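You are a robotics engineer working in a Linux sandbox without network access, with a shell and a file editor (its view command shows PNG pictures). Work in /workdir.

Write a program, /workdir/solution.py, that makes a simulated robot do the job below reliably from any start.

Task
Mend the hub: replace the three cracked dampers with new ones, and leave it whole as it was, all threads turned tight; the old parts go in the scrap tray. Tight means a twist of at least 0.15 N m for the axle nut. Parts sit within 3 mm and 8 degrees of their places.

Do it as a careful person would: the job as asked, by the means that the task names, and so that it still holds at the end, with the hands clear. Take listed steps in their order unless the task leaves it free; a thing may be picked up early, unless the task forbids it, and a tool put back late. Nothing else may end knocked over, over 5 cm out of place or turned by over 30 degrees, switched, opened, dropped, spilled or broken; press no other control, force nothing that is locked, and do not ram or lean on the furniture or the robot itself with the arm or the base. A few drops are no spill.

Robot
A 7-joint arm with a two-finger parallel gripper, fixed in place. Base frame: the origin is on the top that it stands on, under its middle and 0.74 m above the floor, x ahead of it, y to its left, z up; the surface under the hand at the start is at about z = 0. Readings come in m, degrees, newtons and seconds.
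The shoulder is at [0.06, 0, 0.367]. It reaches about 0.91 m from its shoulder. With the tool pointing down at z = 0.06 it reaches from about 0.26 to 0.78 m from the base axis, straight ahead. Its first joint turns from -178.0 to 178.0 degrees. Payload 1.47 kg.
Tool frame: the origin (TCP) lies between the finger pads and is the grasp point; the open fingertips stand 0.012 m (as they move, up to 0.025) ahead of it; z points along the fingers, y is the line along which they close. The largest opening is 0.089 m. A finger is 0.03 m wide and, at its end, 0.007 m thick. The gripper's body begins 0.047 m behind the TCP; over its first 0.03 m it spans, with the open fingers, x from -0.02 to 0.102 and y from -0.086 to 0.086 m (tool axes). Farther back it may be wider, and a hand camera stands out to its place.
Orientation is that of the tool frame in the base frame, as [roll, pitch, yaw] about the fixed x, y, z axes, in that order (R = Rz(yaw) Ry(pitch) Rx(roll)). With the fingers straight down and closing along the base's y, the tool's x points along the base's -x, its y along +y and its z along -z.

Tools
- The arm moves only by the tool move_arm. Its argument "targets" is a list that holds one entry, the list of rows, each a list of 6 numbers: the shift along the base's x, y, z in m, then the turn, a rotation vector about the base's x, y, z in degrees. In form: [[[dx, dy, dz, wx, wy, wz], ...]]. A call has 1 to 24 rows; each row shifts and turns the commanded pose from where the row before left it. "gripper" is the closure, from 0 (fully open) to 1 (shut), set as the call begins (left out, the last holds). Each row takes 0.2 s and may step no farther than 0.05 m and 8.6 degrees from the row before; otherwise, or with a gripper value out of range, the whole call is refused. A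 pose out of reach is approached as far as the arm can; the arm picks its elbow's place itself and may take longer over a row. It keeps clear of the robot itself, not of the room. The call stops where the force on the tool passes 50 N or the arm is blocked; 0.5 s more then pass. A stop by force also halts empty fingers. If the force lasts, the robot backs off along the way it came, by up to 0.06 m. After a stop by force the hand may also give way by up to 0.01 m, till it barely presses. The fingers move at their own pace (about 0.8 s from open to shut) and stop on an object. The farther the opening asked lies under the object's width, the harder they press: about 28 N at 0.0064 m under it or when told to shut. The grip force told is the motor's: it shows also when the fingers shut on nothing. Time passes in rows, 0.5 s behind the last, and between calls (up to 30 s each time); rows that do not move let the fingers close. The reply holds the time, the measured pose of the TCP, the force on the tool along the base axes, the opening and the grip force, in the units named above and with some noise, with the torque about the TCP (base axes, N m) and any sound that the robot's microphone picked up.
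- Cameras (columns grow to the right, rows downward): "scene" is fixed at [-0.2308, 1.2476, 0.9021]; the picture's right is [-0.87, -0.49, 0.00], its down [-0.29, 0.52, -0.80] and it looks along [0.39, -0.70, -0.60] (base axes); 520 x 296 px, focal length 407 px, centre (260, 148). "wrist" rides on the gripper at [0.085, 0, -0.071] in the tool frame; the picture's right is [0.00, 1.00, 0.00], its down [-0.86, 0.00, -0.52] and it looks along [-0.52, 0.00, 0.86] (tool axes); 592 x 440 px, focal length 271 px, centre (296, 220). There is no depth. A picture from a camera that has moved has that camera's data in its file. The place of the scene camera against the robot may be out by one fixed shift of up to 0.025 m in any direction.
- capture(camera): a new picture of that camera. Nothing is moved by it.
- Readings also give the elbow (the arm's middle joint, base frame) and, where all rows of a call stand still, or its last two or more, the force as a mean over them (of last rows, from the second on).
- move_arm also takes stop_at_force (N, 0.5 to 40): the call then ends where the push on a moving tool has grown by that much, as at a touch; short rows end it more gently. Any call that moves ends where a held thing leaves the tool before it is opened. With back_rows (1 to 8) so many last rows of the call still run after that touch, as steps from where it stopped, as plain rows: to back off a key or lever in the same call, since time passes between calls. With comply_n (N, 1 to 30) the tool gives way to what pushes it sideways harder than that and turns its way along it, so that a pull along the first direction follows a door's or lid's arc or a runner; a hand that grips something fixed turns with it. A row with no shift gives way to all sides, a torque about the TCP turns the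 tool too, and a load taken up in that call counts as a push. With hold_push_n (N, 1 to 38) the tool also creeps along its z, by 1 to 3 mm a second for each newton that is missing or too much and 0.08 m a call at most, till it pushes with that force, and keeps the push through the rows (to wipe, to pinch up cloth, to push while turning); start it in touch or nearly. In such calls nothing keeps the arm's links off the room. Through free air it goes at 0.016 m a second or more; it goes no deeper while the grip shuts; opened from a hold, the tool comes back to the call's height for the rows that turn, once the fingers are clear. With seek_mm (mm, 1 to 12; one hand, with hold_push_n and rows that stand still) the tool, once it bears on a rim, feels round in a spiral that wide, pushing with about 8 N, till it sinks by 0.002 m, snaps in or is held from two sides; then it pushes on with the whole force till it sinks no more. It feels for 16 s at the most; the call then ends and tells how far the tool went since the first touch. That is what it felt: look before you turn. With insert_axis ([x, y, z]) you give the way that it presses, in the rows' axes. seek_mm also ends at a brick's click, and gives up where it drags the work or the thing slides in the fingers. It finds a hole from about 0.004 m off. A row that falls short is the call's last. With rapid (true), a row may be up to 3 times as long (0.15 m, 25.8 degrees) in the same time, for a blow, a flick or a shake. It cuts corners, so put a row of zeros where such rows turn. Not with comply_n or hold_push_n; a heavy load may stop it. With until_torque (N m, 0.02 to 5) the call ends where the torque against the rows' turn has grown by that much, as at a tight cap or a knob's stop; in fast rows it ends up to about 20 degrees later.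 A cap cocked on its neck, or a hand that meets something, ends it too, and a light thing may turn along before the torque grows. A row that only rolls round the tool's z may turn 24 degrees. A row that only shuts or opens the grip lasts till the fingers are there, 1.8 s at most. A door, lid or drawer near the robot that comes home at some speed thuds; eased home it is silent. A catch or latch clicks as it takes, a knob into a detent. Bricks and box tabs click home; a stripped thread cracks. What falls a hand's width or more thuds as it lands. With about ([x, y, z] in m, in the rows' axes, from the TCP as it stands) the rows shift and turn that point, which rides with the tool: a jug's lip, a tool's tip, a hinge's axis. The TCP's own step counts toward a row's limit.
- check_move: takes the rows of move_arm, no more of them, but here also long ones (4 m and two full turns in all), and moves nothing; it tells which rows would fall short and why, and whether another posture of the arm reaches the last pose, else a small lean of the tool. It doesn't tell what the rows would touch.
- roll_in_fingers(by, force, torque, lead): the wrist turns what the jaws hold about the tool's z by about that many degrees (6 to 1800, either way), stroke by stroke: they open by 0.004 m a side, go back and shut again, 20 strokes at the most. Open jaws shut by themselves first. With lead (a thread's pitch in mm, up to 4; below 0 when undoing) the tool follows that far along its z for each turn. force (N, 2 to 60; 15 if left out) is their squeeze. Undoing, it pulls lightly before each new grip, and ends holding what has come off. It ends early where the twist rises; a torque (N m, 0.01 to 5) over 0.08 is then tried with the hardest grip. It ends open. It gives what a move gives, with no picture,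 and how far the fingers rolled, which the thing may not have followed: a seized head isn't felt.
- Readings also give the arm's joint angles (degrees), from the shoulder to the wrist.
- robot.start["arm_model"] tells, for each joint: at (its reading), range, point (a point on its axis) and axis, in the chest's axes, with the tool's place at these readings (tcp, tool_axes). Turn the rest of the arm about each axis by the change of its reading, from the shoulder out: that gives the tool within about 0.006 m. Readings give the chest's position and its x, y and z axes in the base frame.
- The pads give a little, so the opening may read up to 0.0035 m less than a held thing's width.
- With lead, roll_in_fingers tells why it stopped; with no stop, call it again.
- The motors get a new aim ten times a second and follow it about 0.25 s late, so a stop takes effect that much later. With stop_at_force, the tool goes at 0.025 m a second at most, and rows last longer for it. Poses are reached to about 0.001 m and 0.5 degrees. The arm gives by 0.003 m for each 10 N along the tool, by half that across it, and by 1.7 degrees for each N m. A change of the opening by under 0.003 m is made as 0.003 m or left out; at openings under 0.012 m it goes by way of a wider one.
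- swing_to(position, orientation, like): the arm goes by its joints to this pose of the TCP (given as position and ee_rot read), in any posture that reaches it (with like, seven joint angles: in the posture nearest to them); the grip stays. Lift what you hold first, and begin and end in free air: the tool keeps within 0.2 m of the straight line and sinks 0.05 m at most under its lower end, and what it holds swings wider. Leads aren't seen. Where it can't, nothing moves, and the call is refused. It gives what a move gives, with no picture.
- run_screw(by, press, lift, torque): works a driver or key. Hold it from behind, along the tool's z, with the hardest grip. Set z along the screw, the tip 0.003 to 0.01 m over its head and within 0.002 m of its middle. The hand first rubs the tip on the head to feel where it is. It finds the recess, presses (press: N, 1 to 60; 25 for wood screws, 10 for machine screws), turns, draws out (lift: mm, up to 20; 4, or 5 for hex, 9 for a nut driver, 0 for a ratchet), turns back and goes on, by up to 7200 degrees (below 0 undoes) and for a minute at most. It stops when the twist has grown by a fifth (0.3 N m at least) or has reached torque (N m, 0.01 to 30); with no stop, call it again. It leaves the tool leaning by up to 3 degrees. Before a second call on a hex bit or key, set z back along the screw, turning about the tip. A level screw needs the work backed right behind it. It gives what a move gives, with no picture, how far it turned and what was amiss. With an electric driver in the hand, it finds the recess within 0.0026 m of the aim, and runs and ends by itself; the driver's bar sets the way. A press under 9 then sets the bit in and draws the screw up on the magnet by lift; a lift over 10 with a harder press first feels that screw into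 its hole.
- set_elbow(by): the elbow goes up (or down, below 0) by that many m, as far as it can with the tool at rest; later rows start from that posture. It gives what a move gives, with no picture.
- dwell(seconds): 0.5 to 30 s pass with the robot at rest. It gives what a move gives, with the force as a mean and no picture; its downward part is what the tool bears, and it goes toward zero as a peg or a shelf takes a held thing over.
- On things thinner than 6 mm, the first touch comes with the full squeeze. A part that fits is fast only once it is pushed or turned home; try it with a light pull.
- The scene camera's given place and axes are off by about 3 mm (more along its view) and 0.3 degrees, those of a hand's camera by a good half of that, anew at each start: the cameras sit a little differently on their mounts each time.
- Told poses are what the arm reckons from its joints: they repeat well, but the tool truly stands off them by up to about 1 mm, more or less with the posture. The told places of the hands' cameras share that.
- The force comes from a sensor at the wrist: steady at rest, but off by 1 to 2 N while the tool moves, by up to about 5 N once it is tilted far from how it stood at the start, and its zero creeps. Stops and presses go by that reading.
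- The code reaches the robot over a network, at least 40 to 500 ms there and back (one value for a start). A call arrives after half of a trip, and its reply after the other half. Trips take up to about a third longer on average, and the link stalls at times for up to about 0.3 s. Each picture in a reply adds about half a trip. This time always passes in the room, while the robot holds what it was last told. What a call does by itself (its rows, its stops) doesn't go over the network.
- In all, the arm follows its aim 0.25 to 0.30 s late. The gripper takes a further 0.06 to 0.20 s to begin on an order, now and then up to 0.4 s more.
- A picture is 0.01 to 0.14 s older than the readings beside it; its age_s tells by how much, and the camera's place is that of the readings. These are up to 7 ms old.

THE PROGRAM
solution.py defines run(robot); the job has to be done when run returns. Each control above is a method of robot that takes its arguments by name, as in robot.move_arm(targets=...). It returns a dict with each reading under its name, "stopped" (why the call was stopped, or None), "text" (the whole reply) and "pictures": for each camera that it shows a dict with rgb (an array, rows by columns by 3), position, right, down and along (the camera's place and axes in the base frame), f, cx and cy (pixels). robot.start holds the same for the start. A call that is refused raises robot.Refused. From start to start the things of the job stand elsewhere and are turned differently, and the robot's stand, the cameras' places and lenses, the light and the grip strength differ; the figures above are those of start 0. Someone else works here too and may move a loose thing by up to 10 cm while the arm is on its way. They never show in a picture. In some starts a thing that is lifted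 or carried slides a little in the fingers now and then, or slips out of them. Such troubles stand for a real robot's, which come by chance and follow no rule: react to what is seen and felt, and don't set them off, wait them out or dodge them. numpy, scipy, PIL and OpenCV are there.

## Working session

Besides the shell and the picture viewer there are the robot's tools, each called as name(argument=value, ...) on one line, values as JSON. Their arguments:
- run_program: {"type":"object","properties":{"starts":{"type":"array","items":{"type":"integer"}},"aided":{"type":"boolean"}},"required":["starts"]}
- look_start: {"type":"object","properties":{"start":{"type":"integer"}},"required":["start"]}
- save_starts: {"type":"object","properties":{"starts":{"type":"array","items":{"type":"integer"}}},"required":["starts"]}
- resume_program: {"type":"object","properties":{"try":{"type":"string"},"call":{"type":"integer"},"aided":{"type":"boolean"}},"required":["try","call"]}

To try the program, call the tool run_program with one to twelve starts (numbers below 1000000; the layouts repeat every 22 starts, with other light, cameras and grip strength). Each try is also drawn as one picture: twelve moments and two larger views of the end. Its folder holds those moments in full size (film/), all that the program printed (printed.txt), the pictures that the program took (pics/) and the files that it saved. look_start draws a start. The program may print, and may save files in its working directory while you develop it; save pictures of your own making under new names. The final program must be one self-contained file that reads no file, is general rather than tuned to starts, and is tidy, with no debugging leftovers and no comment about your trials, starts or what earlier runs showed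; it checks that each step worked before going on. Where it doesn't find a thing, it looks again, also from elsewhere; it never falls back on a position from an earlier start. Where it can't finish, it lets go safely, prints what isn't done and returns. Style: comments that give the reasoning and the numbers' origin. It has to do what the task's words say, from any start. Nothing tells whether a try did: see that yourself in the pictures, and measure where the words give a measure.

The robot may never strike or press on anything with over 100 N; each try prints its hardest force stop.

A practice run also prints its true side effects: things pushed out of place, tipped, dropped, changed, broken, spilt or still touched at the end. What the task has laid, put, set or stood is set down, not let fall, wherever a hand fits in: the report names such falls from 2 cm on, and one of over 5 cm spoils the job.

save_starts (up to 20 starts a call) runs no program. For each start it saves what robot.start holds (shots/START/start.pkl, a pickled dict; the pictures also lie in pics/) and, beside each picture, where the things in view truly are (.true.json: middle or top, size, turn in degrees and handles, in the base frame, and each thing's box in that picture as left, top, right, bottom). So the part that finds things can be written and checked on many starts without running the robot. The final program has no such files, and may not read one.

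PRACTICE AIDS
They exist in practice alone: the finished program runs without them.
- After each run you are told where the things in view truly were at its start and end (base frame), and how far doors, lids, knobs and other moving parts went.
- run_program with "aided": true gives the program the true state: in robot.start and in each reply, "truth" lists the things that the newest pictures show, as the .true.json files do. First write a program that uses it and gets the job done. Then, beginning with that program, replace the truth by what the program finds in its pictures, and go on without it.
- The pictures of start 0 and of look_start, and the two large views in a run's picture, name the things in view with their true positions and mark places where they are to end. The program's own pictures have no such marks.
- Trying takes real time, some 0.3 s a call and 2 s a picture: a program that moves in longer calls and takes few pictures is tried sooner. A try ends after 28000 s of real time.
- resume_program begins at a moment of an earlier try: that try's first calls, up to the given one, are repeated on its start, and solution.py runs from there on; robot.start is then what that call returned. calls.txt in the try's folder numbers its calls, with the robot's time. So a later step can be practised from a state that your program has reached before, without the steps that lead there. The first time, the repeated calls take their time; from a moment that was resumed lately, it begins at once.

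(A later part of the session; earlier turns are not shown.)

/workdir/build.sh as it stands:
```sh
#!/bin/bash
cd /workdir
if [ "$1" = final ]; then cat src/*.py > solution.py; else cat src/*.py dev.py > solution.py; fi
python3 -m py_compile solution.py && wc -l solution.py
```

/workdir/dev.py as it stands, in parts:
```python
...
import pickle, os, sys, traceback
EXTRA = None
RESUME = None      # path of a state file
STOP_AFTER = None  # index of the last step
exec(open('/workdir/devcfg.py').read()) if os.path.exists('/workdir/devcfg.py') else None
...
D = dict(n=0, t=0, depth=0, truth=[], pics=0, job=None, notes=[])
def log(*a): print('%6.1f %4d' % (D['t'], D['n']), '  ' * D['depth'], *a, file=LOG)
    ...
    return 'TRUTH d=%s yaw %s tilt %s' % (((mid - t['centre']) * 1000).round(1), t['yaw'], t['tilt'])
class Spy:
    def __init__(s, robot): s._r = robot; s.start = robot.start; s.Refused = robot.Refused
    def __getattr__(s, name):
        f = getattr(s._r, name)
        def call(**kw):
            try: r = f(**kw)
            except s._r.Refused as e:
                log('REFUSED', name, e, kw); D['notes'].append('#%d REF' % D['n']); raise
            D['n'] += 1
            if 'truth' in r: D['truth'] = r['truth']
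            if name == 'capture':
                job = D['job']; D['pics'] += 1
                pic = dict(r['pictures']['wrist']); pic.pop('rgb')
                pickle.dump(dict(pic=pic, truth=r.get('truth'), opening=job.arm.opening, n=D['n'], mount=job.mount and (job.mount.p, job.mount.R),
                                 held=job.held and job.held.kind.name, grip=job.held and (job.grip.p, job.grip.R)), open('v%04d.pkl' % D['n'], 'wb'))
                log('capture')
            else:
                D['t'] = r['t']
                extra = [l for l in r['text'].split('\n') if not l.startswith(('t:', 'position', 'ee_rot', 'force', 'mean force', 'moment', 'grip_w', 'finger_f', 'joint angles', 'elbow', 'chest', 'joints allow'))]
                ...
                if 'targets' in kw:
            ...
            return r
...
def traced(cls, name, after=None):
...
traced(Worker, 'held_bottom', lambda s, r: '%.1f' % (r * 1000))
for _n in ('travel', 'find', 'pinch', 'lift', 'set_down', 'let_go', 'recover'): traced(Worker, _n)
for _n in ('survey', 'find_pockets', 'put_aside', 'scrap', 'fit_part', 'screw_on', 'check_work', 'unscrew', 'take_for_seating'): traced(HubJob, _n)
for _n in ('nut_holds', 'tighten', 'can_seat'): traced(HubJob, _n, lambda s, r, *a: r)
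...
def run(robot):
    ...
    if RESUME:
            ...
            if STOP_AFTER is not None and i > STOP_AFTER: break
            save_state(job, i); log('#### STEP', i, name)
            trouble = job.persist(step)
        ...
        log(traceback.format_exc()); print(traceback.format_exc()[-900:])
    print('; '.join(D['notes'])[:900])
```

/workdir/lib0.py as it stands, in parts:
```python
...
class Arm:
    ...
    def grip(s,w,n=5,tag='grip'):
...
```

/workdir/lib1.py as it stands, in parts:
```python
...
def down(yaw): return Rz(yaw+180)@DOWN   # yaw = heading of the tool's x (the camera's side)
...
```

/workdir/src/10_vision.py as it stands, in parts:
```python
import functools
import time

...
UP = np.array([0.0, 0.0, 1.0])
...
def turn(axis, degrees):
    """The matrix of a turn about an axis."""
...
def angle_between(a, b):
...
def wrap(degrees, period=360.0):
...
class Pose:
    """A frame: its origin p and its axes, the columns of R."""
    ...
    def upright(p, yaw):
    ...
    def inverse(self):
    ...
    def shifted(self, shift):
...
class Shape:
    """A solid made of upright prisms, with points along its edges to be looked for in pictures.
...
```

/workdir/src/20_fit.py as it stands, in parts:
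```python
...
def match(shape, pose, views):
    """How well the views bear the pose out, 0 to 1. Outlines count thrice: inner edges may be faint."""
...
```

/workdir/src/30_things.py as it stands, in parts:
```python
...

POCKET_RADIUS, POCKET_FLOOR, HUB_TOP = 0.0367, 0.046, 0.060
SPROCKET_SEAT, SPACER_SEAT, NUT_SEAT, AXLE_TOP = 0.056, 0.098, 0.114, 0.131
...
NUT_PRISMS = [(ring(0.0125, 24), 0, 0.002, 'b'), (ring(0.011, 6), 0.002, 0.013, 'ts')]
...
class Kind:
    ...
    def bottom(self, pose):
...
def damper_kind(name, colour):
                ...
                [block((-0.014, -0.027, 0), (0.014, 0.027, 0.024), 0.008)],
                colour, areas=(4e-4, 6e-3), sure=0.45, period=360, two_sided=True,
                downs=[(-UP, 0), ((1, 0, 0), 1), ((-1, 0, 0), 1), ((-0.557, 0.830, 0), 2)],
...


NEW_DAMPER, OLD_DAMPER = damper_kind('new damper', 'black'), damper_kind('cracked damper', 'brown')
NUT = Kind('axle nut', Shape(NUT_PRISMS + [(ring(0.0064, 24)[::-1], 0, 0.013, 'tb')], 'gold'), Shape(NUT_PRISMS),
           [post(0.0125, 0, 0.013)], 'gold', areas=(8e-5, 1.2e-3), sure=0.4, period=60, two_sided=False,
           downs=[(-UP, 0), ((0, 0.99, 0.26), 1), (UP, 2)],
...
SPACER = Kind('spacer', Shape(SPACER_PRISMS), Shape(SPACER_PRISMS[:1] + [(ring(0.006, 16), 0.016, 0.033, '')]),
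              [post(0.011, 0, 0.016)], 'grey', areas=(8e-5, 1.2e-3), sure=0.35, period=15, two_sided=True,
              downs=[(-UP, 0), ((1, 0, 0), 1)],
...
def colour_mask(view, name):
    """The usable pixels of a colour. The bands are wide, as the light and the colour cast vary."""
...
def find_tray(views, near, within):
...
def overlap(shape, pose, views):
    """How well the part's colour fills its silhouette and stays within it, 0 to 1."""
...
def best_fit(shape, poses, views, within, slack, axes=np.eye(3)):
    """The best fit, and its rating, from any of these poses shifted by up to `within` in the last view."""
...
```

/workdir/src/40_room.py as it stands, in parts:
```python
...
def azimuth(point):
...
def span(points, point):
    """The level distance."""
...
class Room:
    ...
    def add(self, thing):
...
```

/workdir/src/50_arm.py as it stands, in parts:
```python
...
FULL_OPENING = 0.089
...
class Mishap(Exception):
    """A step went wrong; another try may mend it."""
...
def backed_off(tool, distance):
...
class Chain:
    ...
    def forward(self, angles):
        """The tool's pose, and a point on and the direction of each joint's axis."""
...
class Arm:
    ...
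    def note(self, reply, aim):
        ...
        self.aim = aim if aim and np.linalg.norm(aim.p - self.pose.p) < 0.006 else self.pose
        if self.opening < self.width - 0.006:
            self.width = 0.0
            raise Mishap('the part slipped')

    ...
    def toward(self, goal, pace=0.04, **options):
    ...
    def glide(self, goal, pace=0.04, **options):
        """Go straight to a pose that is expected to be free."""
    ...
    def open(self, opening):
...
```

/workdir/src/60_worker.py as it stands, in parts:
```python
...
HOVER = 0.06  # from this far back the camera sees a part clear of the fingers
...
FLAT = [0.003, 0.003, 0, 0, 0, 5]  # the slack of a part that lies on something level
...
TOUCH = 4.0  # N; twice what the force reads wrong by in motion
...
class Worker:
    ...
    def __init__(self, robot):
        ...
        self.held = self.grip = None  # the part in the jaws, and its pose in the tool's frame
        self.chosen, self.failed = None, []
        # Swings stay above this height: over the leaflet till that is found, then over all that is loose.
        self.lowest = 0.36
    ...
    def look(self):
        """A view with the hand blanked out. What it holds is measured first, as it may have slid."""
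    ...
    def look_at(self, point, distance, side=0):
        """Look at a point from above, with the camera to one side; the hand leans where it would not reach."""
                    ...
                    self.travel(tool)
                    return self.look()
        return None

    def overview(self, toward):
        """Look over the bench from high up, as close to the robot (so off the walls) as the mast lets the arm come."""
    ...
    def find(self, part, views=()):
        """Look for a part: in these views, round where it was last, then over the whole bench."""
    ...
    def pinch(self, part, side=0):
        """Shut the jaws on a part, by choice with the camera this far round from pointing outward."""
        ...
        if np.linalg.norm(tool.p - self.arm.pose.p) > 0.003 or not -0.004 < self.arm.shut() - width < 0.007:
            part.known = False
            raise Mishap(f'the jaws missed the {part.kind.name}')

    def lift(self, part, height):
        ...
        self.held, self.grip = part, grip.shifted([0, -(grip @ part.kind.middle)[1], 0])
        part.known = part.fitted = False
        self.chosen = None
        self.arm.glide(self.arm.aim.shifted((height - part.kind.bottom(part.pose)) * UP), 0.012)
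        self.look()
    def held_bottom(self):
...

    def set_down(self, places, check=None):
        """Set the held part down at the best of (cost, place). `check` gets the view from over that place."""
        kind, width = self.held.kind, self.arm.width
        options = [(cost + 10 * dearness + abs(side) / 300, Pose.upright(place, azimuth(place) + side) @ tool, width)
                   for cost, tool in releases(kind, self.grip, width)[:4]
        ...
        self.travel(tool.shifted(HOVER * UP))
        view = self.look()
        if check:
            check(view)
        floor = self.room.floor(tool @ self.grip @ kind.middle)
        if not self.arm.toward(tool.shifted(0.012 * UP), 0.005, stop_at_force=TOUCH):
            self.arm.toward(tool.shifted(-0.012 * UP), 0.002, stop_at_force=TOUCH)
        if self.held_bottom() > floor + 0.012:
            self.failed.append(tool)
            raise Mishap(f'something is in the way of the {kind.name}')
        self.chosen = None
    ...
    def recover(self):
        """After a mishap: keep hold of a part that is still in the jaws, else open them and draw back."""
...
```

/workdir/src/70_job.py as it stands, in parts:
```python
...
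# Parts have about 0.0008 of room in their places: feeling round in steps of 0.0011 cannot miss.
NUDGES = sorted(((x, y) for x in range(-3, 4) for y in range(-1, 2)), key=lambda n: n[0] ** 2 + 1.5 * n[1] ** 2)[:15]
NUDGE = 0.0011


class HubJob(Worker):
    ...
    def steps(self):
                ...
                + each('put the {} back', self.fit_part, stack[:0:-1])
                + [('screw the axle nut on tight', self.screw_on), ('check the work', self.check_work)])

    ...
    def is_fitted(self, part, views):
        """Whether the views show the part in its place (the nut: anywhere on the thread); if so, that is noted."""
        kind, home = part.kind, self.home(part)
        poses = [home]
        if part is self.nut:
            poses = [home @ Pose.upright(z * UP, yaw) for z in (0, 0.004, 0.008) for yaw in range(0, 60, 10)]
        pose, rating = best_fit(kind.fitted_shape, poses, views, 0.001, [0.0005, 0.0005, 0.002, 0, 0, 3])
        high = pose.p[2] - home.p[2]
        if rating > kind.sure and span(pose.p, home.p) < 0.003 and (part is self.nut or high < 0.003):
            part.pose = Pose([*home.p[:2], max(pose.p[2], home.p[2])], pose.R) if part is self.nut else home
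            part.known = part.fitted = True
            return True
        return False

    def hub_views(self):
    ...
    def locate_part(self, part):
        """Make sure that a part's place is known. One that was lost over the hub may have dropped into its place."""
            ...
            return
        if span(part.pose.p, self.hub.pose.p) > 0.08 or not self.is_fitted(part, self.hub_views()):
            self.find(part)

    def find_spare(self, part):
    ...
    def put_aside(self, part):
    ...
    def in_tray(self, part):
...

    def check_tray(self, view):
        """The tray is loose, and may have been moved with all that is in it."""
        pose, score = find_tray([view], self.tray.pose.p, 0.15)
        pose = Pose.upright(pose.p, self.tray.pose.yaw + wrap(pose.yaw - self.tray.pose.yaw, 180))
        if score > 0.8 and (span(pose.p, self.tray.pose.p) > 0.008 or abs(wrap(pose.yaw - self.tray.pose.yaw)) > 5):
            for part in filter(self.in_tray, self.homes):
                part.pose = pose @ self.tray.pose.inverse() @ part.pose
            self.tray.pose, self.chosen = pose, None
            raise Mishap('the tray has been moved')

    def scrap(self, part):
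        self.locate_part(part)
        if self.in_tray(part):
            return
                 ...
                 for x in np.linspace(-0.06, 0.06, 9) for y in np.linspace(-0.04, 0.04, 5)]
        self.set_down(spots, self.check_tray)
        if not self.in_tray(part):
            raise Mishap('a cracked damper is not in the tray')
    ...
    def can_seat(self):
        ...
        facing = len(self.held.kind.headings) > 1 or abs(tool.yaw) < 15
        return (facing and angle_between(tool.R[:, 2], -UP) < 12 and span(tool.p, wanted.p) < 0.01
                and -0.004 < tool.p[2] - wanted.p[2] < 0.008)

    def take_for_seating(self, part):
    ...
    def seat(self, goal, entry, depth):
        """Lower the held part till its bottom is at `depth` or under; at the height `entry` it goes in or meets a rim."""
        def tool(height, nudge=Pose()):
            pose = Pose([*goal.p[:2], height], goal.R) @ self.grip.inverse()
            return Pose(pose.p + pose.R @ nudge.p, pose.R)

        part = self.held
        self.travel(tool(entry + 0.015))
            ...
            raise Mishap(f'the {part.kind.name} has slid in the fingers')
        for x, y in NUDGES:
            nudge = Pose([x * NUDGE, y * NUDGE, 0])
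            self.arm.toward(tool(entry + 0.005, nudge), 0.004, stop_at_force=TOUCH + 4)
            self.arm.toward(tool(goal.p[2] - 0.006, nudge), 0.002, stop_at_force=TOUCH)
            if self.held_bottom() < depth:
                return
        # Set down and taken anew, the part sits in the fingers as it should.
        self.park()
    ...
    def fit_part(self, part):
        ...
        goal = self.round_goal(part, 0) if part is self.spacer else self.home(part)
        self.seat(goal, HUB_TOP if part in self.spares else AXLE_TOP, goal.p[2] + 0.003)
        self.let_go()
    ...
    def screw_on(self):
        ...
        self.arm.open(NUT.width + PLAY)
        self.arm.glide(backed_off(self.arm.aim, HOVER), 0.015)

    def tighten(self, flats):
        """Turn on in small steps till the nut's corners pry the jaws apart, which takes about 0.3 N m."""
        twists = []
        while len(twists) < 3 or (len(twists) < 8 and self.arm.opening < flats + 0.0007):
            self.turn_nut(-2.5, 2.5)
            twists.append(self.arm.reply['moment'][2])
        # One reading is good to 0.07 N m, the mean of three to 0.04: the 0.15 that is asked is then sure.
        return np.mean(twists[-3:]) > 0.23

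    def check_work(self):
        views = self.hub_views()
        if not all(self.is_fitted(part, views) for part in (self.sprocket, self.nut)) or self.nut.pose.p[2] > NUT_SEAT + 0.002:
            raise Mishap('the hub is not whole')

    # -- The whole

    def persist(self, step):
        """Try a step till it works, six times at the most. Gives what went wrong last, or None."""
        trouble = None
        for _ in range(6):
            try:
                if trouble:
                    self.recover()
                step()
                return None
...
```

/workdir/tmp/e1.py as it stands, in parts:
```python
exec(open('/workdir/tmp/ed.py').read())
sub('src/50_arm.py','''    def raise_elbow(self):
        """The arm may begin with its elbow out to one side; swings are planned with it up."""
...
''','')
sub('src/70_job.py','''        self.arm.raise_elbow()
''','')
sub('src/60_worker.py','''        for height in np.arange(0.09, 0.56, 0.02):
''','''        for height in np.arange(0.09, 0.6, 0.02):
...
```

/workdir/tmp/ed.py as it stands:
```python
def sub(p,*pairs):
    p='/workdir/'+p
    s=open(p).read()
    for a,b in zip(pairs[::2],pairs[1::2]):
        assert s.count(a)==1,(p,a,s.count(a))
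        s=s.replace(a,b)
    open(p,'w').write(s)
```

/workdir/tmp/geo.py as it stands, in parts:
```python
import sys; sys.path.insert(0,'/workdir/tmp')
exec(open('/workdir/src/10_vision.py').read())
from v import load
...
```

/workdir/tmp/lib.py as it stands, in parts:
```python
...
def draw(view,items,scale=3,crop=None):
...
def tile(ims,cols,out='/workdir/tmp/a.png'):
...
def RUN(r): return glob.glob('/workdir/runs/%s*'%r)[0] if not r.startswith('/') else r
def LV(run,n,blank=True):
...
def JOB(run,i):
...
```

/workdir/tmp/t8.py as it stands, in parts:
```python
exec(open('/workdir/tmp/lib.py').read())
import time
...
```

```bash
cd /workdir && cat > tmp/stats.py <<'EOF'
import glob,re,sys,collections,numpy as np
S=collections.defaultdict(list)
for run in sorted(sum([glob.glob('/workdir/runs/%s*'%a) for a in sys.argv[1:]],[])):
    cur=None; held=None
    for l in open(run+'/log.txt'):
        w=l[12:].strip()
        m=re.match(r'(confirm|examine|is_fitted) ([a-z ]+)',w)
        if m: cur=(m[1],m[2].strip())
        m=re.match(r'lift ([a-z ]+)',w)
        if m: held=m[1].strip()
        if w.startswith('measure_grip'): cur=None
        m=re.search(r'best_fit .* rating ([\d.]+)',w)
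        if m and cur: S[cur].append((float(m[1]),run.split('/')[-1],l[7:11].strip())); cur=None
        m=re.search(r'\) rate ([\d.]+)',w)
        if m: S[('held',held)].append((float(m[1]),run.split('/')[-1],l[7:11].strip()))
for k in sorted(S,key=str):
    v=sorted(S[k]); print(k,len(v),'median %.2f'%v[len(v)//2][0],' low:',' '.join('%.2f@%s#%s'%x for x in v[:4]).replace('_start','/'))
EOF
python3 tmp/stats.py 021 025
```

```text
('confirm', 'axle nut') 10 median 0.66  low: 0.49@025/40#306 0.49@025/40#97 0.58@025/30#105 0.64@021/7#319
('confirm', 'cracked damper') 15 median 0.56  low: 0.45@025/40#152 0.47@025/40#170 0.49@025/40#188 0.49@025/41#165
('confirm', 'new damper') 23 median 0.77  low: 0.00@021/7#215 0.62@025/40#193 0.66@025/40#231 0.67@025/40#212
('confirm', 'spacer') 11 median 0.60  low: 0.42@025/30#122 0.43@025/40#114 0.44@025/40#288 0.52@025/41#124
('confirm', 'sprocket') 10 median 0.79  low: 0.68@025/40#132 0.68@025/40#268 0.73@025/30#140 0.77@025/41#142
('examine', 'new damper') 21 median 0.78  low: 0.67@025/30#35 0.67@025/40#23 0.68@025/30#25 0.70@025/40#31
('examine', 'spacer') 1 median 0.65  low: 0.65@021/9#280
('held', 'axle nut') 20 median 0.65  low: 0.46@025/40#315 0.48@025/40#311 0.50@025/40#92 0.52@025/30#96
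('held', 'cracked damper') 49 median 0.63  low: 0.01@025/41#215 0.01@025/41#221 0.03@025/41#233 0.04@025/41#227
('held', 'new damper') 34 median 0.82  low: 0.60@025/24#300 0.61@025/40#258 0.62@025/40#240 0.63@025/24#281
('held', 'spacer') 20 median 0.66  low: 0.49@025/40#297 0.51@025/40#293 0.53@025/40#109 0.54@025/24#373
('held', 'sprocket') 20 median 0.76  low: 0.67@025/40#127 0.69@025/40#123 0.69@025/40#273 0.69@025/40#277
('is_fitted', 'axle nut') 14 median 0.56  low: 0.46@021/9#480 0.47@025/40#377 0.50@021/9#460 0.51@025/40#323
('is_fitted', 'cracked damper') 18 median 0.64  low: 0.53@025/40#136 0.57@025/41#148 0.58@025/41#148 0.62@021/9#143
('is_fitted', 'new damper') 12 median 0.74  low: 0.69@025/40#263 0.71@025/40#226 0.73@021/7#257 0.73@021/9#246
('is_fitted', 'spacer') 4 median 0.75  low: 0.64@025/40#302 0.74@021/9#298 0.75@025/24#386 0.79@021/7#315
('is_fitted', 'sprocket') 9 median 0.77  low: 0.64@025/40#377 0.69@025/40#283 0.73@021/9#480 0.75@021/9#264
```

```bash
cd /workdir && cat > tmp/neg.py <<'EOF'
exec(open('/workdir/tmp/lib.py').read())
import re
def caps(run,step):
    on=False; out=[]
    for l in open(RUN(run)+'/log.txt'):
        if '#### STEP' in l: on=int(l.split('STEP')[1].split()[0])==step
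        elif on and l.strip().endswith('capture'): out.append(int(l[7:11]))
    return out
def fitted_rating(job,part,views):
    kind,home=part.kind,job.home(part); poses=[home]
    if part is job.nut: poses=[home@Pose.upright(z*UP,yaw) for z in (0,0.004,0.008) for yaw in range(0,60,10)]
    pose,r=best_fit(kind.fitted_shape,poses,views,0.001,[0.0005,0.0005,0.002,0,0,3]); return '%.2f'%r+('' if span(pose.p,home.p)<0.003 and abs(pose.p[2]-home.p[2])<0.003 else '(off)')
for run in ('021_start7','021_start9','025_start24','025_start40'):
    job=JOB(run,99)
    vs=[LV(run,n) for n in caps(run,8)]
    print(run,'open hub:',[(p.kind.name,fitted_rating(job,p,vs)) for p in (job.nut,job.spacer,job.sprocket,job.spares[0],job.spares[1])])
    v=[LV(run,caps(run,12)[-1])]; print('  one damper in: ',[(p.kind.name,fitted_rating(job,p,v)) for p in job.spares+job.cracked])
    v=[LV(run,caps(run,15)[-1])]; print('  sprocket on: ',[(p.kind.name,fitted_rating(job,p,v)) for p in (job.nut,job.spacer)])
    v=[LV(run,caps(run,16)[-1])]; print('  spacer on: ',[(p.kind.name,fitted_rating(job,p,v)) for p in (job.nut,)])
EOF
python3 tmp/neg.py; cat > tmp/t9.py <<'EOF'
exec(open('/workdir/tmp/lib.py').read())
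run='025_start40'; job=JOB(run,12); ims=[]
for n,part in ((152,job.cracked[0]),(170,job.cracked[1]),(188,job.cracked[2]),(97,job.nut),(114,job.spacer)):
    v=LV(run,n); ims.append(draw(v,[(part.kind.shape,part.pose)],3,360))
    print(n,'match %.2f'%match(part.kind.shape,part.pose,[v]),'overlap %.2f'%(overlap(part.kind.shape,part.pose,[v]) if part.kind.shape.colour else 1))
for n,part in ((152,job.cracked[0]),(170,job.cracked[1]),(188,job.cracked[2]),(97,job.nut),(114,job.spacer)):
    v=LV(run,n); m=colour_mask(v,part.kind.colour); v.rgb=v.rgb.copy(); v.rgb[m]=255; ims.append(draw(v,[(part.kind.shape,part.pose)],3,360))
tile(ims,5)
EOF
python3 tmp/t9.py
```

```text
021_start7 open hub: [('axle nut', '0.23(off)'), ('spacer', '0.21(off)'), ('sprocket', '0.14'), ('new damper', '0.00'), ('new damper', '0.00')]
  one damper in:  [('new damper', '0.75'), ('new damper', '0.04'), ('new damper', '0.06'), ('cracked damper', '0.00'), ('cracked damper', '0.00'), ('cracked damper', '0.00')]
  sprocket on:  [('axle nut', '0.34'), ('spacer', '0.52')]
  spacer on:  [('axle nut', '0.44(off)')]
021_start9 open hub: [('axle nut', '0.20(off)'), ('spacer', '0.21(off)'), ('sprocket', '0.10'), ('new damper', '0.00'), ('new damper', '0.02')]
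  one damper in:  [('new damper', '0.74'), ('new damper', '0.26(off)'), ('new damper', '0.08'), ('cracked damper', '0.00'), ('cracked damper', '0.00(off)'), ('cracked damper', '0.00')]
  sprocket on:  [('axle nut', '0.32'), ('spacer', '0.49')]
  spacer on:  [('axle nut', '0.42')]
025_start24 open hub: [('axle nut', '0.28(off)'), ('spacer', '0.17'), ('sprocket', '0.13'), ('new damper', '0.00'), ('new damper', '0.00')]
  one damper in:  [('new damper', '0.77'), ('new damper', '0.02'), ('new damper', '0.04'), ('cracked damper', '0.00'), ('cracked damper', '0.00'), ('cracked damper', '0.00')]
  sprocket on:  [('axle nut', '0.31'), ('spacer', '0.48')]
  spacer on:  [('axle nut', '0.42(off)')]
025_start40 open hub: [('axle nut', '0.20(off)'), ('spacer', '0.18'), ('sprocket', '0.10'), ('new damper', '0.00'), ('new damper', '0.00')]
  one damper in:  [('new damper', '0.73'), ('new damper', '0.06'), ('new damper', '0.03'), ('cracked damper', '0.00'), ('cracked damper', '0.00'), ('cracked damper', '0.00')]
  sprocket on:  [('axle nut', '0.30'), ('spacer', '0.47')]
  spacer on:  [('axle nut', '0.38')]
152 match 0.46 overlap 0.97
170 match 0.47 overlap 0.98
188 match 0.51 overlap 0.90
97 match 0.53 overlap 0.86
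114 match 0.43 overlap 1.00
```

View /workdir/tmp/a.png

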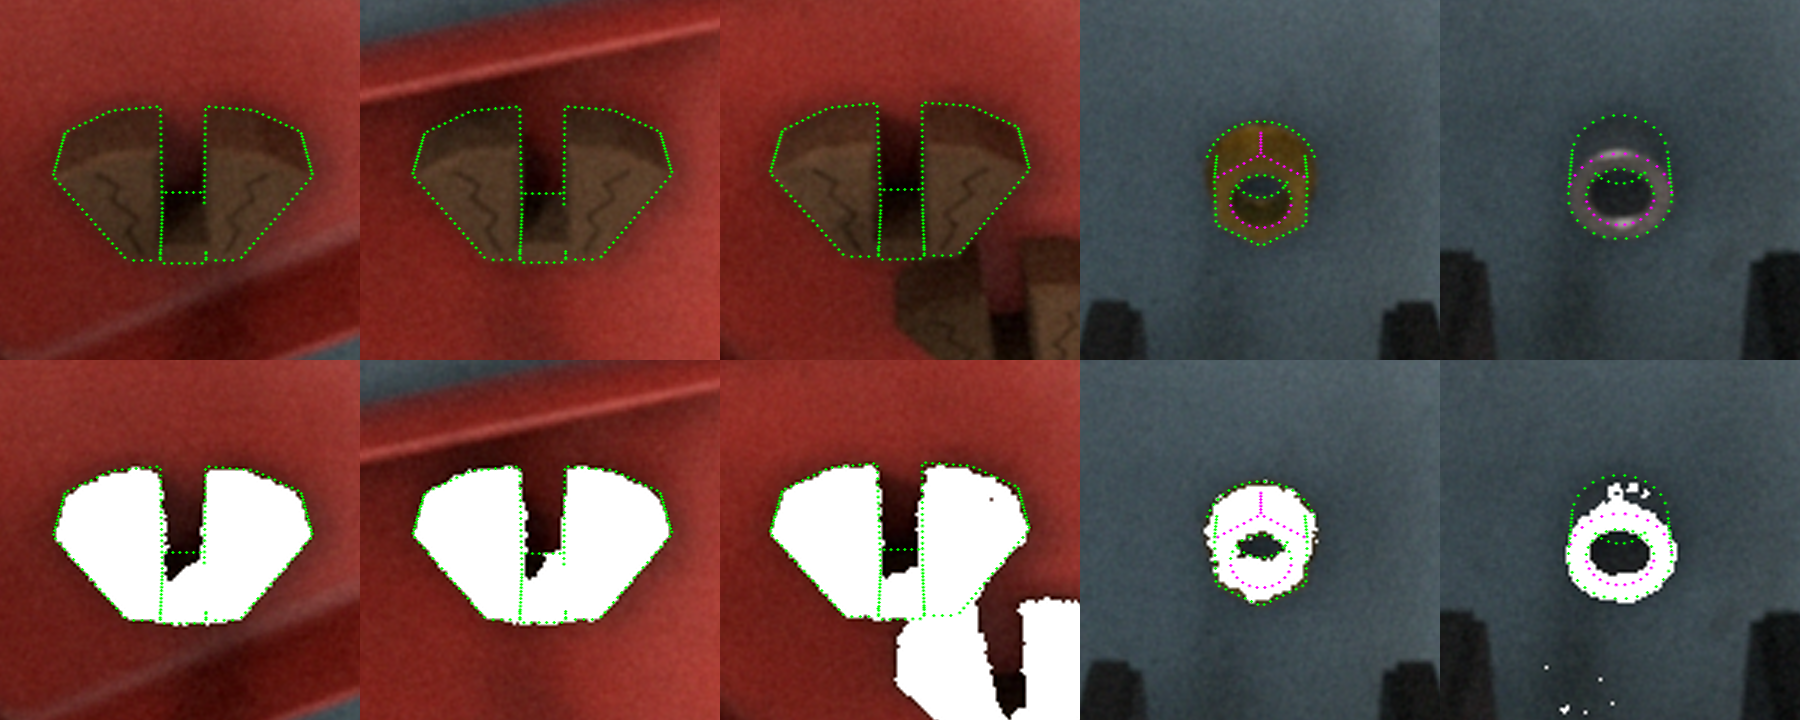

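```bash
cd /workdir && grep -h "above goal" runs/02[15]*/log.txt | awk '{printf "%s ",$NF}'; echo; for r in runs/02[15]*; do awk '/ seat /{n=0;on=1} on&&/held_bottom/{n++} /above goal/{printf "%d ",n-1;on=0}' $r/log.txt; echo; done; grep -n "MISHAP" -B5 -A25 runs/021_start9/log.txt | cut -c1-190 | grep -v "travel$" | head -70
```

```text
0.2 0.0 0.2 0.1 0.5 11.6 -0.2 -0.1 -0.3 -0.0 0.1 7.1 0.1 0.2 -0.0 -0.1 2.0 7.2 -0.8 -0.7 -0.5 -0.1 0.0 7.4 
1 1 1 1 1 2 
1 1 1 1 1 1 
1 1 1 1 3 1 

2 1 1 1 1 1 

598- 507.5  269          capture
599- 507.5  269            best_fit (115.1 -530.7 0.0 | y-39.2 t0.0) rating 0.64
600- 507.5  269          =  (115.1 -530.7 0.0 | y-39.2 t0.0) TRUTH d=[ 0.1 -0.7  0. ] yaw -129.0 tilt 0
601- 510.3  270        . move_arm stop_at_force=4.0 d=5x [  0.   -0.2 -25. ] [-0.  -0.  -0.2] -> [ 115.  -531.    62.9] e [-0.1 -0.3  0.1] F [0.4, -0.2, 0.4] Mz -0.01 w 0.0376 ff 0.1 
602- 512.9  271        . move_arm stop_at_force=4.0 d=9x [ -0.  -0. -35.] [ 0.  0. -0.] -> [ 114.6 -530.6   37.1] e [-0.5  0.1  0. ] F [-0.8, -0.5, 1.7] Mz -0.01 w 0.0376 ff 0.1 stopped in r
603: 512.9  271        MISHAP the jaws missed the spacer
604- 512.9  271  recover
605- 514.3  272    . move_arm gripper=0.4 d=1x [0. 0. 0.] [0. 0. 0.] -> [ 108.8 -529.8   35.3] e [0. 0. 0.] F [-4.58, -0.39, -0.29] Mz 0.01 w 0.0524 ff 0.1 
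606- 515.6  273    . move_arm d=2x [ 0.1 -0.1 30. ] [0. 0. 0.] -> [ 115.3 -530.2   66.9] e [0. 0. 0.] F [0.0, -0.6, -0.2] Mz -0.02 w 0.0536 ff 0.0 
607- 515.6  273  fit_part spacer
608- 515.6  273    find spacer
610- 516.6  274        . move_arm d=1x [ 0.   0.  23.1] [0. 0. 0.] -> [ 115.2 -530.    89.5] e [-0.1  0.2 -0.5] F [0.4, -0.6, -0.4] Mz -0.02 w 0.0536 ff 0.1 
611- 518.1  275        . swing_to dq=2 q=[-82, 21, -3, 104, 1, 54, -1] -> [ 117.7 -554.4  240.5] e [ 0.1  0.1 -0. ] F [0.7, -0.4, 0.1] Mz -0.01 w 0.0536 ff 0.2 
612- 518.1  276      capture
613- 518.1  276      examine spacer [ 0.115 -0.528  0.008]
615- 521.1  277          . swing_to dq=2 q=[-79, 27, -3, 117, 2, 36, 61] -> [ 129.8 -516.5  125.8] e [-0.3  0.3  0. ] F [-0.1, 0.0, -0.2] Mz -0.01 w 0.0536 ff 0.1 
616- 521.1  278        capture
618- 525.3  279          . swing_to dq=0 q=[-85, 27, -1, 117, 0, 36, -62] -> [  97.3 -520.2  125.6] e [-0.1 -0.  -0.2] F [0.1, -0.2, 0.2] Mz -0.02 w 0.0536 ff 0.1 
619- 525.3  280        capture
620- 525.3  280          best_fit (115.0 -530.6 -1.0 | y7.7 t0.5) rating 0.65
621- 525.3  280        = True (115.1 -530.7 0.0 | y7.6 t0.0) TRUTH d=[ 0.1 -0.7  0. ] yaw -129.0 tilt 0
622- 525.3  280    take_for_seating spacer
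623- 525.3  280      pinch spacer
624- 525.3  280        choose_grasp spacer 0
625- 525.3  280          = (-0.0 -0.0 27.8 | y-135.0 t180.0) w 0.022
627- 529.5  281          . swing_to dq=1 q=[-83, 34, -2, 113, 2, 33, 42] -> [ 115.3 -530.6   90.2] e [0.2 0.1 0.2] F [-0.3, -0.2, -0.1] Mz 0.0 w 0.0536 ff 0.0 
628- 530.6  282          . move_arm d=1x [ 0.   0.  -2.2] [0. 0. 0.] -> [ 115.1 -530.7   87.8] e [ 0. -0. -0.] F [0.0, -0.2, 0.2] Mz -0.01 w 0.0536 ff 0.0 
--
868- 808.1  451      . dwell seconds=0.5 -> [ 254.  -525.2  147.7] e [ 1.1 -0.5  0.2] F [1.45, -2.96, -0.02] Mz 0.21 w 0.0216 ff 27.9 
869- 809.5  452      . dwell seconds=0.5 -> [ 254.  -525.2  147.7] e [ 1.1 -0.5  0.2] F [1.64, -3.11, 0.0] Mz 0.14 w 0.0216 ff 27.7 
870- 810.8  453      . dwell seconds=0.5 -> [ 254.  -525.2  147.7] e [ 1.1 -0.5  0.2] F [1.73, -3.19, 0.04] Mz 0.17 w 0.0216 ff 28.6 
871- 812.0  454      . dwell seconds=0.5 -> [ 254.  -525.2  147.7] e [ 1.1 -0.5  0.2] F [1.8, -3.26, 0.02] Mz 0.11 w 0.0216 ff 28.0 
872- 812.0  454      = False
873: 812.0  454    MISHAP the axle nut does not tighten
874- 812.0  454  recover
875- 813.3  455    . move_arm gripper=0.58 d=1x [0. 0. 0.] [0. 0. 0.] -> [ 252.9 -524.2  147.4] e [ 0.   0.5 -0.1] F [0.51, -0.9, -0.17] Mz -0.02 w 0.0376 ff 0.1 
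876- 814.5  456    . move_arm d=2x [ 0.3  0.1 30. ] [0. 0. 0.] -> [ 253.5 -524.5  178.3] e [0.3 0.1 0.8] F [0.2, 0.1, 0.0] Mz -0.02 w 0.0376 ff 0.1 
877- 814.5  456  screw_on
879- 818.2  457      . swing_to dq=2 q=[-65, 24, -3, 108, 1, 47, 61] -> [ 266.3 -508.7  188.5] e [ 0.1 -0.3  0.1] F [-0.1, -0.1, 0.2] Mz -0.01 w 0.0376 ff 0.2 
880- 818.2  458    capture
882- 822.4  459      . swing_to dq=0 q=[-72, 24, 0, 109, 0, 47, -62] -> [ 230.1 -521.4  189. ] e [0.2 0.2 0.6] F [0.5, -0.2, 0.6] Mz -0.02 w 0.0376 ff 0.1 
883- 822.4  460    capture
884- 822.4  460    is_fitted axle nut
885- 822.4  460        best_fit (251.8 -525.5 113.6 | y21.7 t0.0) rating 0.50
886- 822.4  460      = True (251.9 -525.4 114.0 | y21.7 t0.0) TRUTH d=[-0.1 -0.4  0.5] yaw 80.0 tilt 0
887- 822.4  460    pinch axle nut 120.0
888- 822.4  460      choose_grasp axle nut 120.0
889- 822.4  460        = (0.0 0.0 28.0 | y0.0 t180.0) w 0.019
891- 825.1  461        . swing_to dq=0 q=[-70, 25, 0, 105, 0, 50, -92] -> [ 252.2 -525.4  201.8] e [ 0.3  0.  -0.2] F [0.1, 0.0, 0.0] Mz -0.02 w 0.0376 ff 0.1 
892- 826.6  462      . move_arm gripper=0.61 d=1x [0. 0. 0.] [0. 0. 0.] -> [ 252.2 -525.3  201.7] e [ 0.3  0.1 -0.3] F [0.09, -0.07, 0.03] Mz -0.02 w 0.0345 ff 0.1 
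893- 828.5  463      . move_arm stop_at_force=4.0 d=5x [  0.   0. -25.] [0. 0. 0.] -> [ 252.  -525.3  176.7] e [ 0.1  0.1 -0.3] F [0.3, 0.0, 0.2] Mz -0.02 w 0.0345 ff 0.1 
894- 831.1  464      . move_arm stop_at_force=4.0 d=9x [  0.   0. -35.] [0. 0. 0.] -> [ 251.9 -525.3  142. ] e [0.  0.1 0. ] F [0.2, -0.2, 0.3] Mz -0.01 w 0.0345 ff 0.1 
895- 832.5  465      . move_arm gripper=1.0 d=1x [0. 0. 0.] [0. 0. 0.] -> [ 251.9 -525.4  142.3] e [0.  0.  0.3] F [0.12, -0.14, 0.33] Mz -0.03 w 0.0192 ff 27.3 
896- 833.5  466    . move_arm d=1x [ 0.  0. -1.] [0. 0. 0.] -> [ 251.9 -525.4  142.3] e [0.  0.  1.3] F [-0.7, 1.5, 2.9] Mz -0.12 w 0.0192 ff 27.5 
897- 834.6  467    . move_arm rapid=1 until_torque=0.2 d=20x [ 0.   0.  -0.8] [   0.    0. -240.] -> [ 251.4 -525.6  141.9] e [0. 0. 0.] F [-0.2, -1.3, 0.2] Mz 0.06 w 0.0192 ff 27.6 stopped 
898- 834.6  467    tighten 0.019
```

```bash
cd /workdir && cat > tmp/e.py <<'EOF'
exec(open('/workdir/tmp/ed.py').read())
sub('src/10_vision.py','import functools\n','import contextlib\nimport functools\n')
sub('src/30_things.py',
"areas=(4e-4, 6e-3), sure=0.45,","areas=(4e-4, 6e-3), sure=0.33,",
"Shape(NUT_PRISMS),\n","Shape(NUT_PRISMS, 'gold'),\n",
"areas=(8e-5, 1.2e-3), sure=0.4,","areas=(8e-5, 1.2e-3), sure=0.3,",
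"areas=(8e-5, 1.2e-3), sure=0.35,","areas=(8e-5, 1.2e-3), sure=0.3,")
sub('src/50_arm.py',
"        if self.opening < self.width - 0.006:\n","        if self.width and (self.opening < self.width - 0.006 or reply['finger_force'] < 5):\n")
sub('src/60_worker.py',
"        self.chosen, self.failed = None, []\n",
"""        self.chosen, self.failed = None, []  # the tool's pose that is being tried, and those that went wrong
        self.balked = None  # where the held part could not be set down
""",
"""            part.known = False
            raise Mishap(f'the jaws missed the {part.kind.name}')""",
"""            part.known = part.fitted = False
            raise Mishap(f'the jaws missed the {part.kind.name}')""",
"""        part.known = part.fitted = False
        self.chosen = None
        self.arm.glide(""","""        part.known = part.fitted = False
        self.chosen = self.balked = None
        self.arm.glide(""",
'''    def set_down(self, places, check=None):
        """Set the held part down at the best of (cost, place). `check` gets the view from over that place."""
        kind, width = self.held.kind, self.arm.width
''','''    def set_down(self, places):
        """Set the held part down at the best of (cost, place)."""
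        kind, width = self.held.kind, self.arm.width
        places = [(cost, place) for cost, place in places if self.balked is None or span(place, self.balked) > 0.04]
''',
'''        view = self.look()
        if check:
            check(view)
        floor = self.room.floor(tool @ self.grip @ kind.middle)
''','''        self.look()
        place = tool @ self.grip @ kind.middle
''',
'''        if self.held_bottom() > floor + 0.012:
            self.failed.append(tool)
            raise''','''        # An early touch at a second place too means that the part hangs lower than thought: it is down.
        if self.held_bottom() > self.room.floor(place) + 0.012 and self.balked is None:
            self.balked = place
            raise''')
sub('src/70_job.py',
'''        """Whether the views show the part in its place (the nut: anywhere on the thread); if so, that is noted."""
        kind, home = part.kind, self.home(part)
        poses = [home]
        if part is self.nut:
            poses = [home @ Pose.upright(z * UP, yaw) for z in (0, 0.004, 0.008) for yaw in range(0, 60, 10)]
        pose, rating = best_fit(kind.fitted_shape, poses, views, 0.001, [0.0005, 0.0005, 0.002, 0, 0, 3])
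        high = pose.p[2] - home.p[2]
        if rating > kind.sure and span(pose.p, home.p) < 0.003 and (part is self.nut or high < 0.003):
            part.pose = Pose([*home.p[:2], max(pose.p[2], home.p[2])], pose.R) if part is self.nut else home
            part.known = part.fitted = True
            return True
        return False
''','''        """Whether the views show the part in its place (the nut: anywhere on the thread).

        A part that is seen there, or hung up just over it, is known from then on.
        """
        kind, home = part.kind, self.home(part)
        poses = [home]
        if part in (self.nut, self.sprocket):
            poses = [home @ Pose.upright(z * UP, yaw) for z in (0, 0.004, 0.008, 0.013) for yaw in range(-30, 30, 10)]
        pose, rating = best_fit(kind.fitted_shape, poses, views, 0.001, [0.0005, 0.0005, 0.002, 0, 0, 3])
        part.known = rating > kind.sure and span(pose.p, home.p) < 0.003
        part.fitted = part.known and (part is self.nut or pose.p[2] < home.p[2] + 0.003)
        if part.fitted and part is not self.nut:
            part.pose = home
        elif part.known:
            part.pose = Pose([*home.p[:2], max(pose.p[2], home.p[2])], pose.R)
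        return part.fitted
''',
'''        if span(part.pose.p, self.hub.pose.p) > 0.08 or not self.is_fitted(part, self.hub_views()):
            self.find(part)
''','''        if span(part.pose.p, self.hub.pose.p) < 0.08:
            self.is_fitted(part, self.hub_views())
            # Steel on steel, the spacer is hard to tell from the bearing under it: the jaws feel for it.
            if part is self.spacer and part.known:
                with contextlib.suppress(Mishap):
                    self.pinch(part)
                self.recover()
        if not part.known:
            self.find(part)
''',
'''    def check_tray(self, view):
        """The tray is loose, and may have been moved with all that is in it."""
        pose, score = find_tray([view], self.tray.pose.p, 0.15)
        pose = Pose.upright(pose.p, self.tray.pose.yaw + wrap(pose.yaw - self.tray.pose.yaw, 180))
        if score > 0.8 and (span(pose.p, self.tray.pose.p) > 0.008 or abs(wrap(pose.yaw - self.tray.pose.yaw)) > 5):
            for part in filter(self.in_tray, self.homes):
                part.pose = pose @ self.tray.pose.inverse() @ part.pose
            self.tray.pose, self.chosen = pose, None
            raise Mishap('the tray has been moved')

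    def scrap(self, part):
        self.locate_part(part)
''','''    def locate_tray(self):
        """The tray is loose, and may have been moved with all that is in it. Gives the view of it."""
        before = self.tray.pose
        view = self.look_at(before.p, 0.3) or self.overview(azimuth(before.p))
        pose, score = find_tray([view], before.p, 0.15)
        pose = Pose.upright(pose.p, before.yaw + wrap(pose.yaw - before.yaw, 180))
        if score > 1.0 and (span(pose.p, before.p) > 0.012 or abs(wrap(pose.yaw - before.yaw)) > 7):
            for part in filter(self.in_tray, self.homes):
                part.pose = pose @ before.inverse() @ part.pose
            self.tray.pose = pose
        return view

    def scrap(self, part):
        if self.held is None or self.balked is not None:
            self.locate_tray()
        self.locate_part(part)
''',
"        self.set_down(spots, self.check_tray)\n","        self.set_down(spots)\n",
'''        return (facing and angle_between(tool.R[:, 2], -UP) < 12 and span(tool.p, wanted.p) < 0.01
                and -0.004 < tool.p[2] - wanted.p[2] < 0.008)
''','''        return (facing and angle_between(tool.R[:, 2], -UP) < 12 and span(tool.p, wanted.p) < 0.01
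                and -0.004 < tool.p[2] - wanted.p[2] < 0.008 and abs(self.arm.width - self.held.kind.width) < 0.004)
''',
'''        def tool(height, nudge=Pose()):
            pose = Pose([*goal.p[:2], height], goal.R) @ self.grip.inverse()
            return Pose(pose.p + pose.R @ nudge.p, pose.R)

''','''        def tool(height, nudge=(0, 0, 0), yaw=0):
            pose = Pose([*goal.p[:2], height], turn(UP, yaw) @ goal.R) @ self.grip.inverse()
            return pose.shifted(pose.R @ nudge)

        def goes_down(height, *offsets):
            self.arm.toward(tool(height + 0.005, *offsets), 0.004, stop_at_force=TOUCH + 4)
            self.arm.toward(tool(goal.p[2] - 0.006, *offsets), 0.002, stop_at_force=TOUCH)
            return self.held_bottom() < depth

''',
'''        for x, y in NUDGES:
            nudge = Pose([x * NUDGE, y * NUDGE, 0])
            self.arm.toward(tool(entry + 0.005, nudge), 0.004, stop_at_force=TOUCH + 4)
            self.arm.toward(tool(goal.p[2] - 0.006, nudge), 0.002, stop_at_force=TOUCH)
            if self.held_bottom() < depth:
                return
''','''        for nudge in NUDGES:
            if goes_down(entry, nudge):
                return
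            if part is self.sprocket and self.held_bottom() < DAMPER_TOP + 0.003:
                # It is on the axle, but its lugs have missed the dampers' slots. It looks the
                # same when turned by 60 degrees, so after a fall it may be out by that much.
                other = -60 * np.sign(wrap(self.arm.pose.yaw - azimuth(goal.p)))
                for yaw in np.add.outer([0, 2.5, -2.5], [other, 0]).ravel():
                    self.arm.toward(self.arm.aim.shifted((DAMPER_TOP + 0.005 - self.held_bottom()) * UP), 0.004)
                    if goes_down(DAMPER_TOP, nudge, yaw):
                        return
                break
''',
'''NUDGES = sorted(((x, y) for x in range(-3, 4) for y in range(-1, 2)), key=lambda n: n[0] ** 2 + 1.5 * n[1] ** 2)[:15]
NUDGE = 0.0011
''','''NUDGES = 0.0011 * np.array(sorted(((x, y, 0) for x in range(-3, 4) for y in range(-1, 2)),
                                  key=lambda n: n[0] ** 2 + 1.5 * n[1] ** 2)[:15])
''',
"AXLE_TOP, goal.p[2] + 0.003)","AXLE_TOP, goal.p[2] + 0.0025)",
'''            raise Mishap('the hub is not whole')
''','''            raise Mishap('the hub is not whole')

    def check_scrap(self):
        view = self.locate_tray()
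        for part in self.cracked:
            if part.known:
                part.pose, rating = best_fit(part.kind.shape, [part.pose], [view], 0.008, FLAT)
                part.known = rating > part.kind.sure
        for part in self.cracked:
            if not self.in_tray(part):
                self.scrap(part)
''',
"[('screw the axle nut on tight', self.screw_on), ('check the work', self.check_work)])",
"[('screw the axle nut on tight', self.screw_on), ('check the hub', self.check_hub),\n                   ('check the tray', self.check_scrap)])",
"def check_work(self):","def check_hub(self):",
"six times at the most","ten times at the most","for _ in range(6):\n            try:","for _ in range(10):\n            try:")
sub('src/30_things.py',"POCKET_RADIUS, POCKET_FLOOR, HUB_TOP = 0.0367, 0.046, 0.060","POCKET_RADIUS, POCKET_FLOOR, HUB_TOP, DAMPER_TOP = 0.0367, 0.046, 0.060, 0.070")
sub('dev.py',"'check_work', ","'check_hub', 'check_scrap', 'locate_tray', 'locate_part', ",
"EXTRA = None\n","EXTRA = None\nDROPS = None       # {kind name: chance per carry}\n",
"""        def call(**kw):
            try: r = f(**kw)
""","""        def call(**kw):
            try: r = dropping(s._r, name, kw) or f(**kw)
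""",
"class Spy:\n",'''RNG = np.random.default_rng()
def dropping(robot, name, kw):
    job = D['job']
    if not (DROPS and job and job.held and job.arm.width and name in ('swing_to', 'move_arm') and 'gripper' not in kw): return None
    if D.get('carried') is not job.held:
        D['carried'] = job.held
        D['countdown'] = RNG.choice([0, 1, 2, 2, 2, 2, 3, 4, 5]) if RNG.random() < DROPS.get(job.held.kind.name, 0) else -1
    D['countdown'] -= 1
    if D['countdown'] != -1: return None
    u = RNG.uniform(0.1, 1); D['carried'] = None
    if name == 'swing_to':
        pose = job.arm.chain.forward(job.arm.joints + u * (np.array(kw['like']) - job.arm.joints))[0]
        robot.swing_to(position=pose.p.tolist(), orientation=Rotation.from_matrix(pose.R).as_euler('xyz', degrees=True).tolist(), like=(job.arm.joints + u * (np.array(kw['like']) - job.arm.joints)).tolist())
        d = np.array(kw['position']) - pose.p; d = d / max(np.linalg.norm(d), 0.08) * 0.02
        rows = [[*d[:2].round(4).tolist(), 0, 0, 0, 0]] * 3
    else:
        rows = kw['targets'][0]
        robot.move_arm(**{**kw, 'targets': [rows[:max(1, int(u * len(rows)))]]}); rows = [[0] * 6]
    r0 = robot.move_arm(targets=[rows], gripper=max(0, 1 - (job.arm.opening + 0.004) / FULL_OPENING))
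    r = robot.move_arm(targets=[[[0] * 6]], gripper=1.0); D['n'] += 2; r['stopped'] = 'injected'
    D['notes'].append('DROP %s z%.0f r%.0f' % (job.held.kind.name, 1000 * job.held.kind.bottom(Pose(r0['position'], job.arm.pose.R) @ job.grip), 1000 * span(r0['position'], job.hub.pose.p))); log('!!!!', D['notes'][-1])
    return r
class Spy:
''',
"for _n in ('travel', 'find', 'pinch',","traced(Worker, 'let_go', lambda s, r: D.update(carried=None) or '')\nfor _n in ('travel', 'find', 'pinch',",
"'set_down', 'let_go', 'recover')","'set_down', 'recover')",
"    print('; '.join(D['notes'])[:900])","    print('; '.join(n for n in D['notes'] if not (DROPS and 'slipped' in n))[:1100])")
EOF
python3 tmp/e.py && ./build.sh && python3 tmp/neg.py && cat > tmp/pos.py <<'EOF'
exec(open('/workdir/tmp/neg.py').read().split('for run in')[0])
for run in ('021_start7','021_start9','025_start24','025_start40'):
    job=JOB(run,99)
    vs=[LV(run,n) for n in caps(run,18)]; print(run,[(job.is_fitted(p,vs),fitted_rating(job,p,vs),p.pose.p[2].round(4)) for p in (job.nut,job.sprocket)])
    vs=[LV(run,n) for n in caps(run,1)]; print('   ',[(job.is_fitted(p,vs),fitted_rating(job,p,vs),p.pose.p[2].round(4)) for p in (job.nut,job.sprocket)])
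    vs=[LV(run,caps(run,15)[-1])]; print('   ',[(job.is_fitted(p,vs),fitted_rating(job,p,vs),p.pose.p[2].round(4)) for p in (job.sprocket,)])
EOF
python3 tmp/pos.py
```

```text
1810 solution.py
021_start7 open hub: [('axle nut', '0.00(off)'), ('spacer', '0.21(off)'), ('sprocket', '0.14'), ('new damper', '0.00'), ('new damper', '0.00')]
  one damper in:  [('new damper', '0.75'), ('new damper', '0.04'), ('new damper', '0.06'), ('cracked damper', '0.00'), ('cracked damper', '0.00'), ('cracked damper', '0.00')]
  sprocket on:  [('axle nut', '0.04(off)'), ('spacer', '0.52')]
  spacer on:  [('axle nut', '0.00(off)')]
021_start9 open hub: [('axle nut', '0.00(off)'), ('spacer', '0.21(off)'), ('sprocket', '0.10'), ('new damper', '0.00'), ('new damper', '0.02')]
  one damper in:  [('new damper', '0.74'), ('new damper', '0.26(off)'), ('new damper', '0.08'), ('cracked damper', '0.00'), ('cracked damper', '0.00(off)'), ('cracked damper', '0.00')]
  sprocket on:  [('axle nut', '0.04(off)'), ('spacer', '0.49')]
  spacer on:  [('axle nut', '0.01')]
025_start24 open hub: [('axle nut', '0.00(off)'), ('spacer', '0.17'), ('sprocket', '0.13'), ('new damper', '0.00'), ('new damper', '0.00')]
  one damper in:  [('new damper', '0.77'), ('new damper', '0.02'), ('new damper', '0.04'), ('cracked damper', '0.00'), ('cracked damper', '0.00'), ('cracked damper', '0.00')]
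  sprocket on:  [('axle nut', '0.07(off)'), ('spacer', '0.48')]
  spacer on:  [('axle nut', '0.01(off)')]
025_start40 open hub: [('axle nut', '0.00(off)'), ('spacer', '0.18'), ('sprocket', '0.10'), ('new damper', '0.00'), ('new damper', '0.00')]
  one damper in:  [('new damper', '0.73'), ('new damper', '0.06'), ('new damper', '0.03'), ('cracked damper', '0.00'), ('cracked damper', '0.00'), ('cracked damper', '0.00')]
  sprocket on:  [('axle nut', '0.08(off)'), ('spacer', '0.47')]
  spacer on:  [('axle nut', '0.02(off)')]
021_start7 [(True, '0.53', np.float64(0.114)), (np.True_, '0.77', np.float64(0.056))]
    [(True, '0.34', np.float64(0.1142)), (np.True_, '0.52', np.float64(0.056))]
    [(np.True_, '0.81', np.float64(0.056))]
021_start9 [(True, '0.39', np.float64(0.114)), (np.True_, '0.73', np.float64(0.056))]
    [(True, '0.39', np.float64(0.1143)), (np.True_, '0.52', np.float64(0.056))]
    [(np.True_, '0.75', np.float64(0.056))]
025_start24 [(True, '0.46', np.float64(0.114)), (np.True_, '0.79', np.float64(0.056))]
    [(True, '0.39', np.float64(0.114)), (np.True_, '0.59', np.float64(0.056))]
    [(np.True_, '0.82', np.float64(0.056))]
025_start40 [(True, '0.38', np.float64(0.114)), (np.True_, '0.64', np.float64(0.056))]
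    [(True, '0.40', np.float64(0.116)), (np.True_, '0.55', np.float64(0.056))]
    [(np.True_, '0.69', np.float64(0.056))]
```

```bash
cd /workdir && cat > tmp/e.py <<'EOF'
exec(open('/workdir/tmp/ed.py').read())
sub('src/30_things.py',"'gold', areas=(8e-5, 1.2e-3), sure=0.3,","'gold', areas=(8e-5, 1.2e-3), sure=0.25,")
sub('src/70_job.py',
"[('screw the axle nut on tight', self.screw_on), ('check the hub', self.check_hub),\n                   ('check the tray', self.check_scrap)])",
"[('screw the axle nut on tight', self.screw_on), ('check the tray', self.check_scrap)])",
'''        self.arm.glide(backed_off(self.arm.aim, HOVER), 0.015)

    def tighten''','''        self.arm.glide(backed_off(self.arm.aim, HOVER), 0.015)
        if not self.is_fitted(nut, self.hub_views()):
            raise Mishap('the axle nut is not to be seen')
        # A nut that binds in the upper half of its way is cocked on the thread.
        if nut.pose.p[2] > NUT_SEAT + 0.0035:
            self.put_aside(nut)
            raise Mishap('the axle nut binds before it is down')

    def tighten''',
'''    def check_hub(self):
        views = self.hub_views()
        if not all(self.is_fitted(part, views) for part in (self.sprocket, self.nut)) or self.nut.pose.p[2] > NUT_SEAT + 0.002:
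            raise Mishap('the hub is not whole')

''','')
sub('dev.py',"'check_hub', ","")
EOF
python3 tmp/e.py && ./build.sh && cat > devcfg.py <<'EOF'
DROPS = {'axle nut':0.55,'spacer':0.55,'sprocket':0.55,'new damper':0.35,'cracked damper':0.35}
EOF
```

```text
1810 solution.py
```

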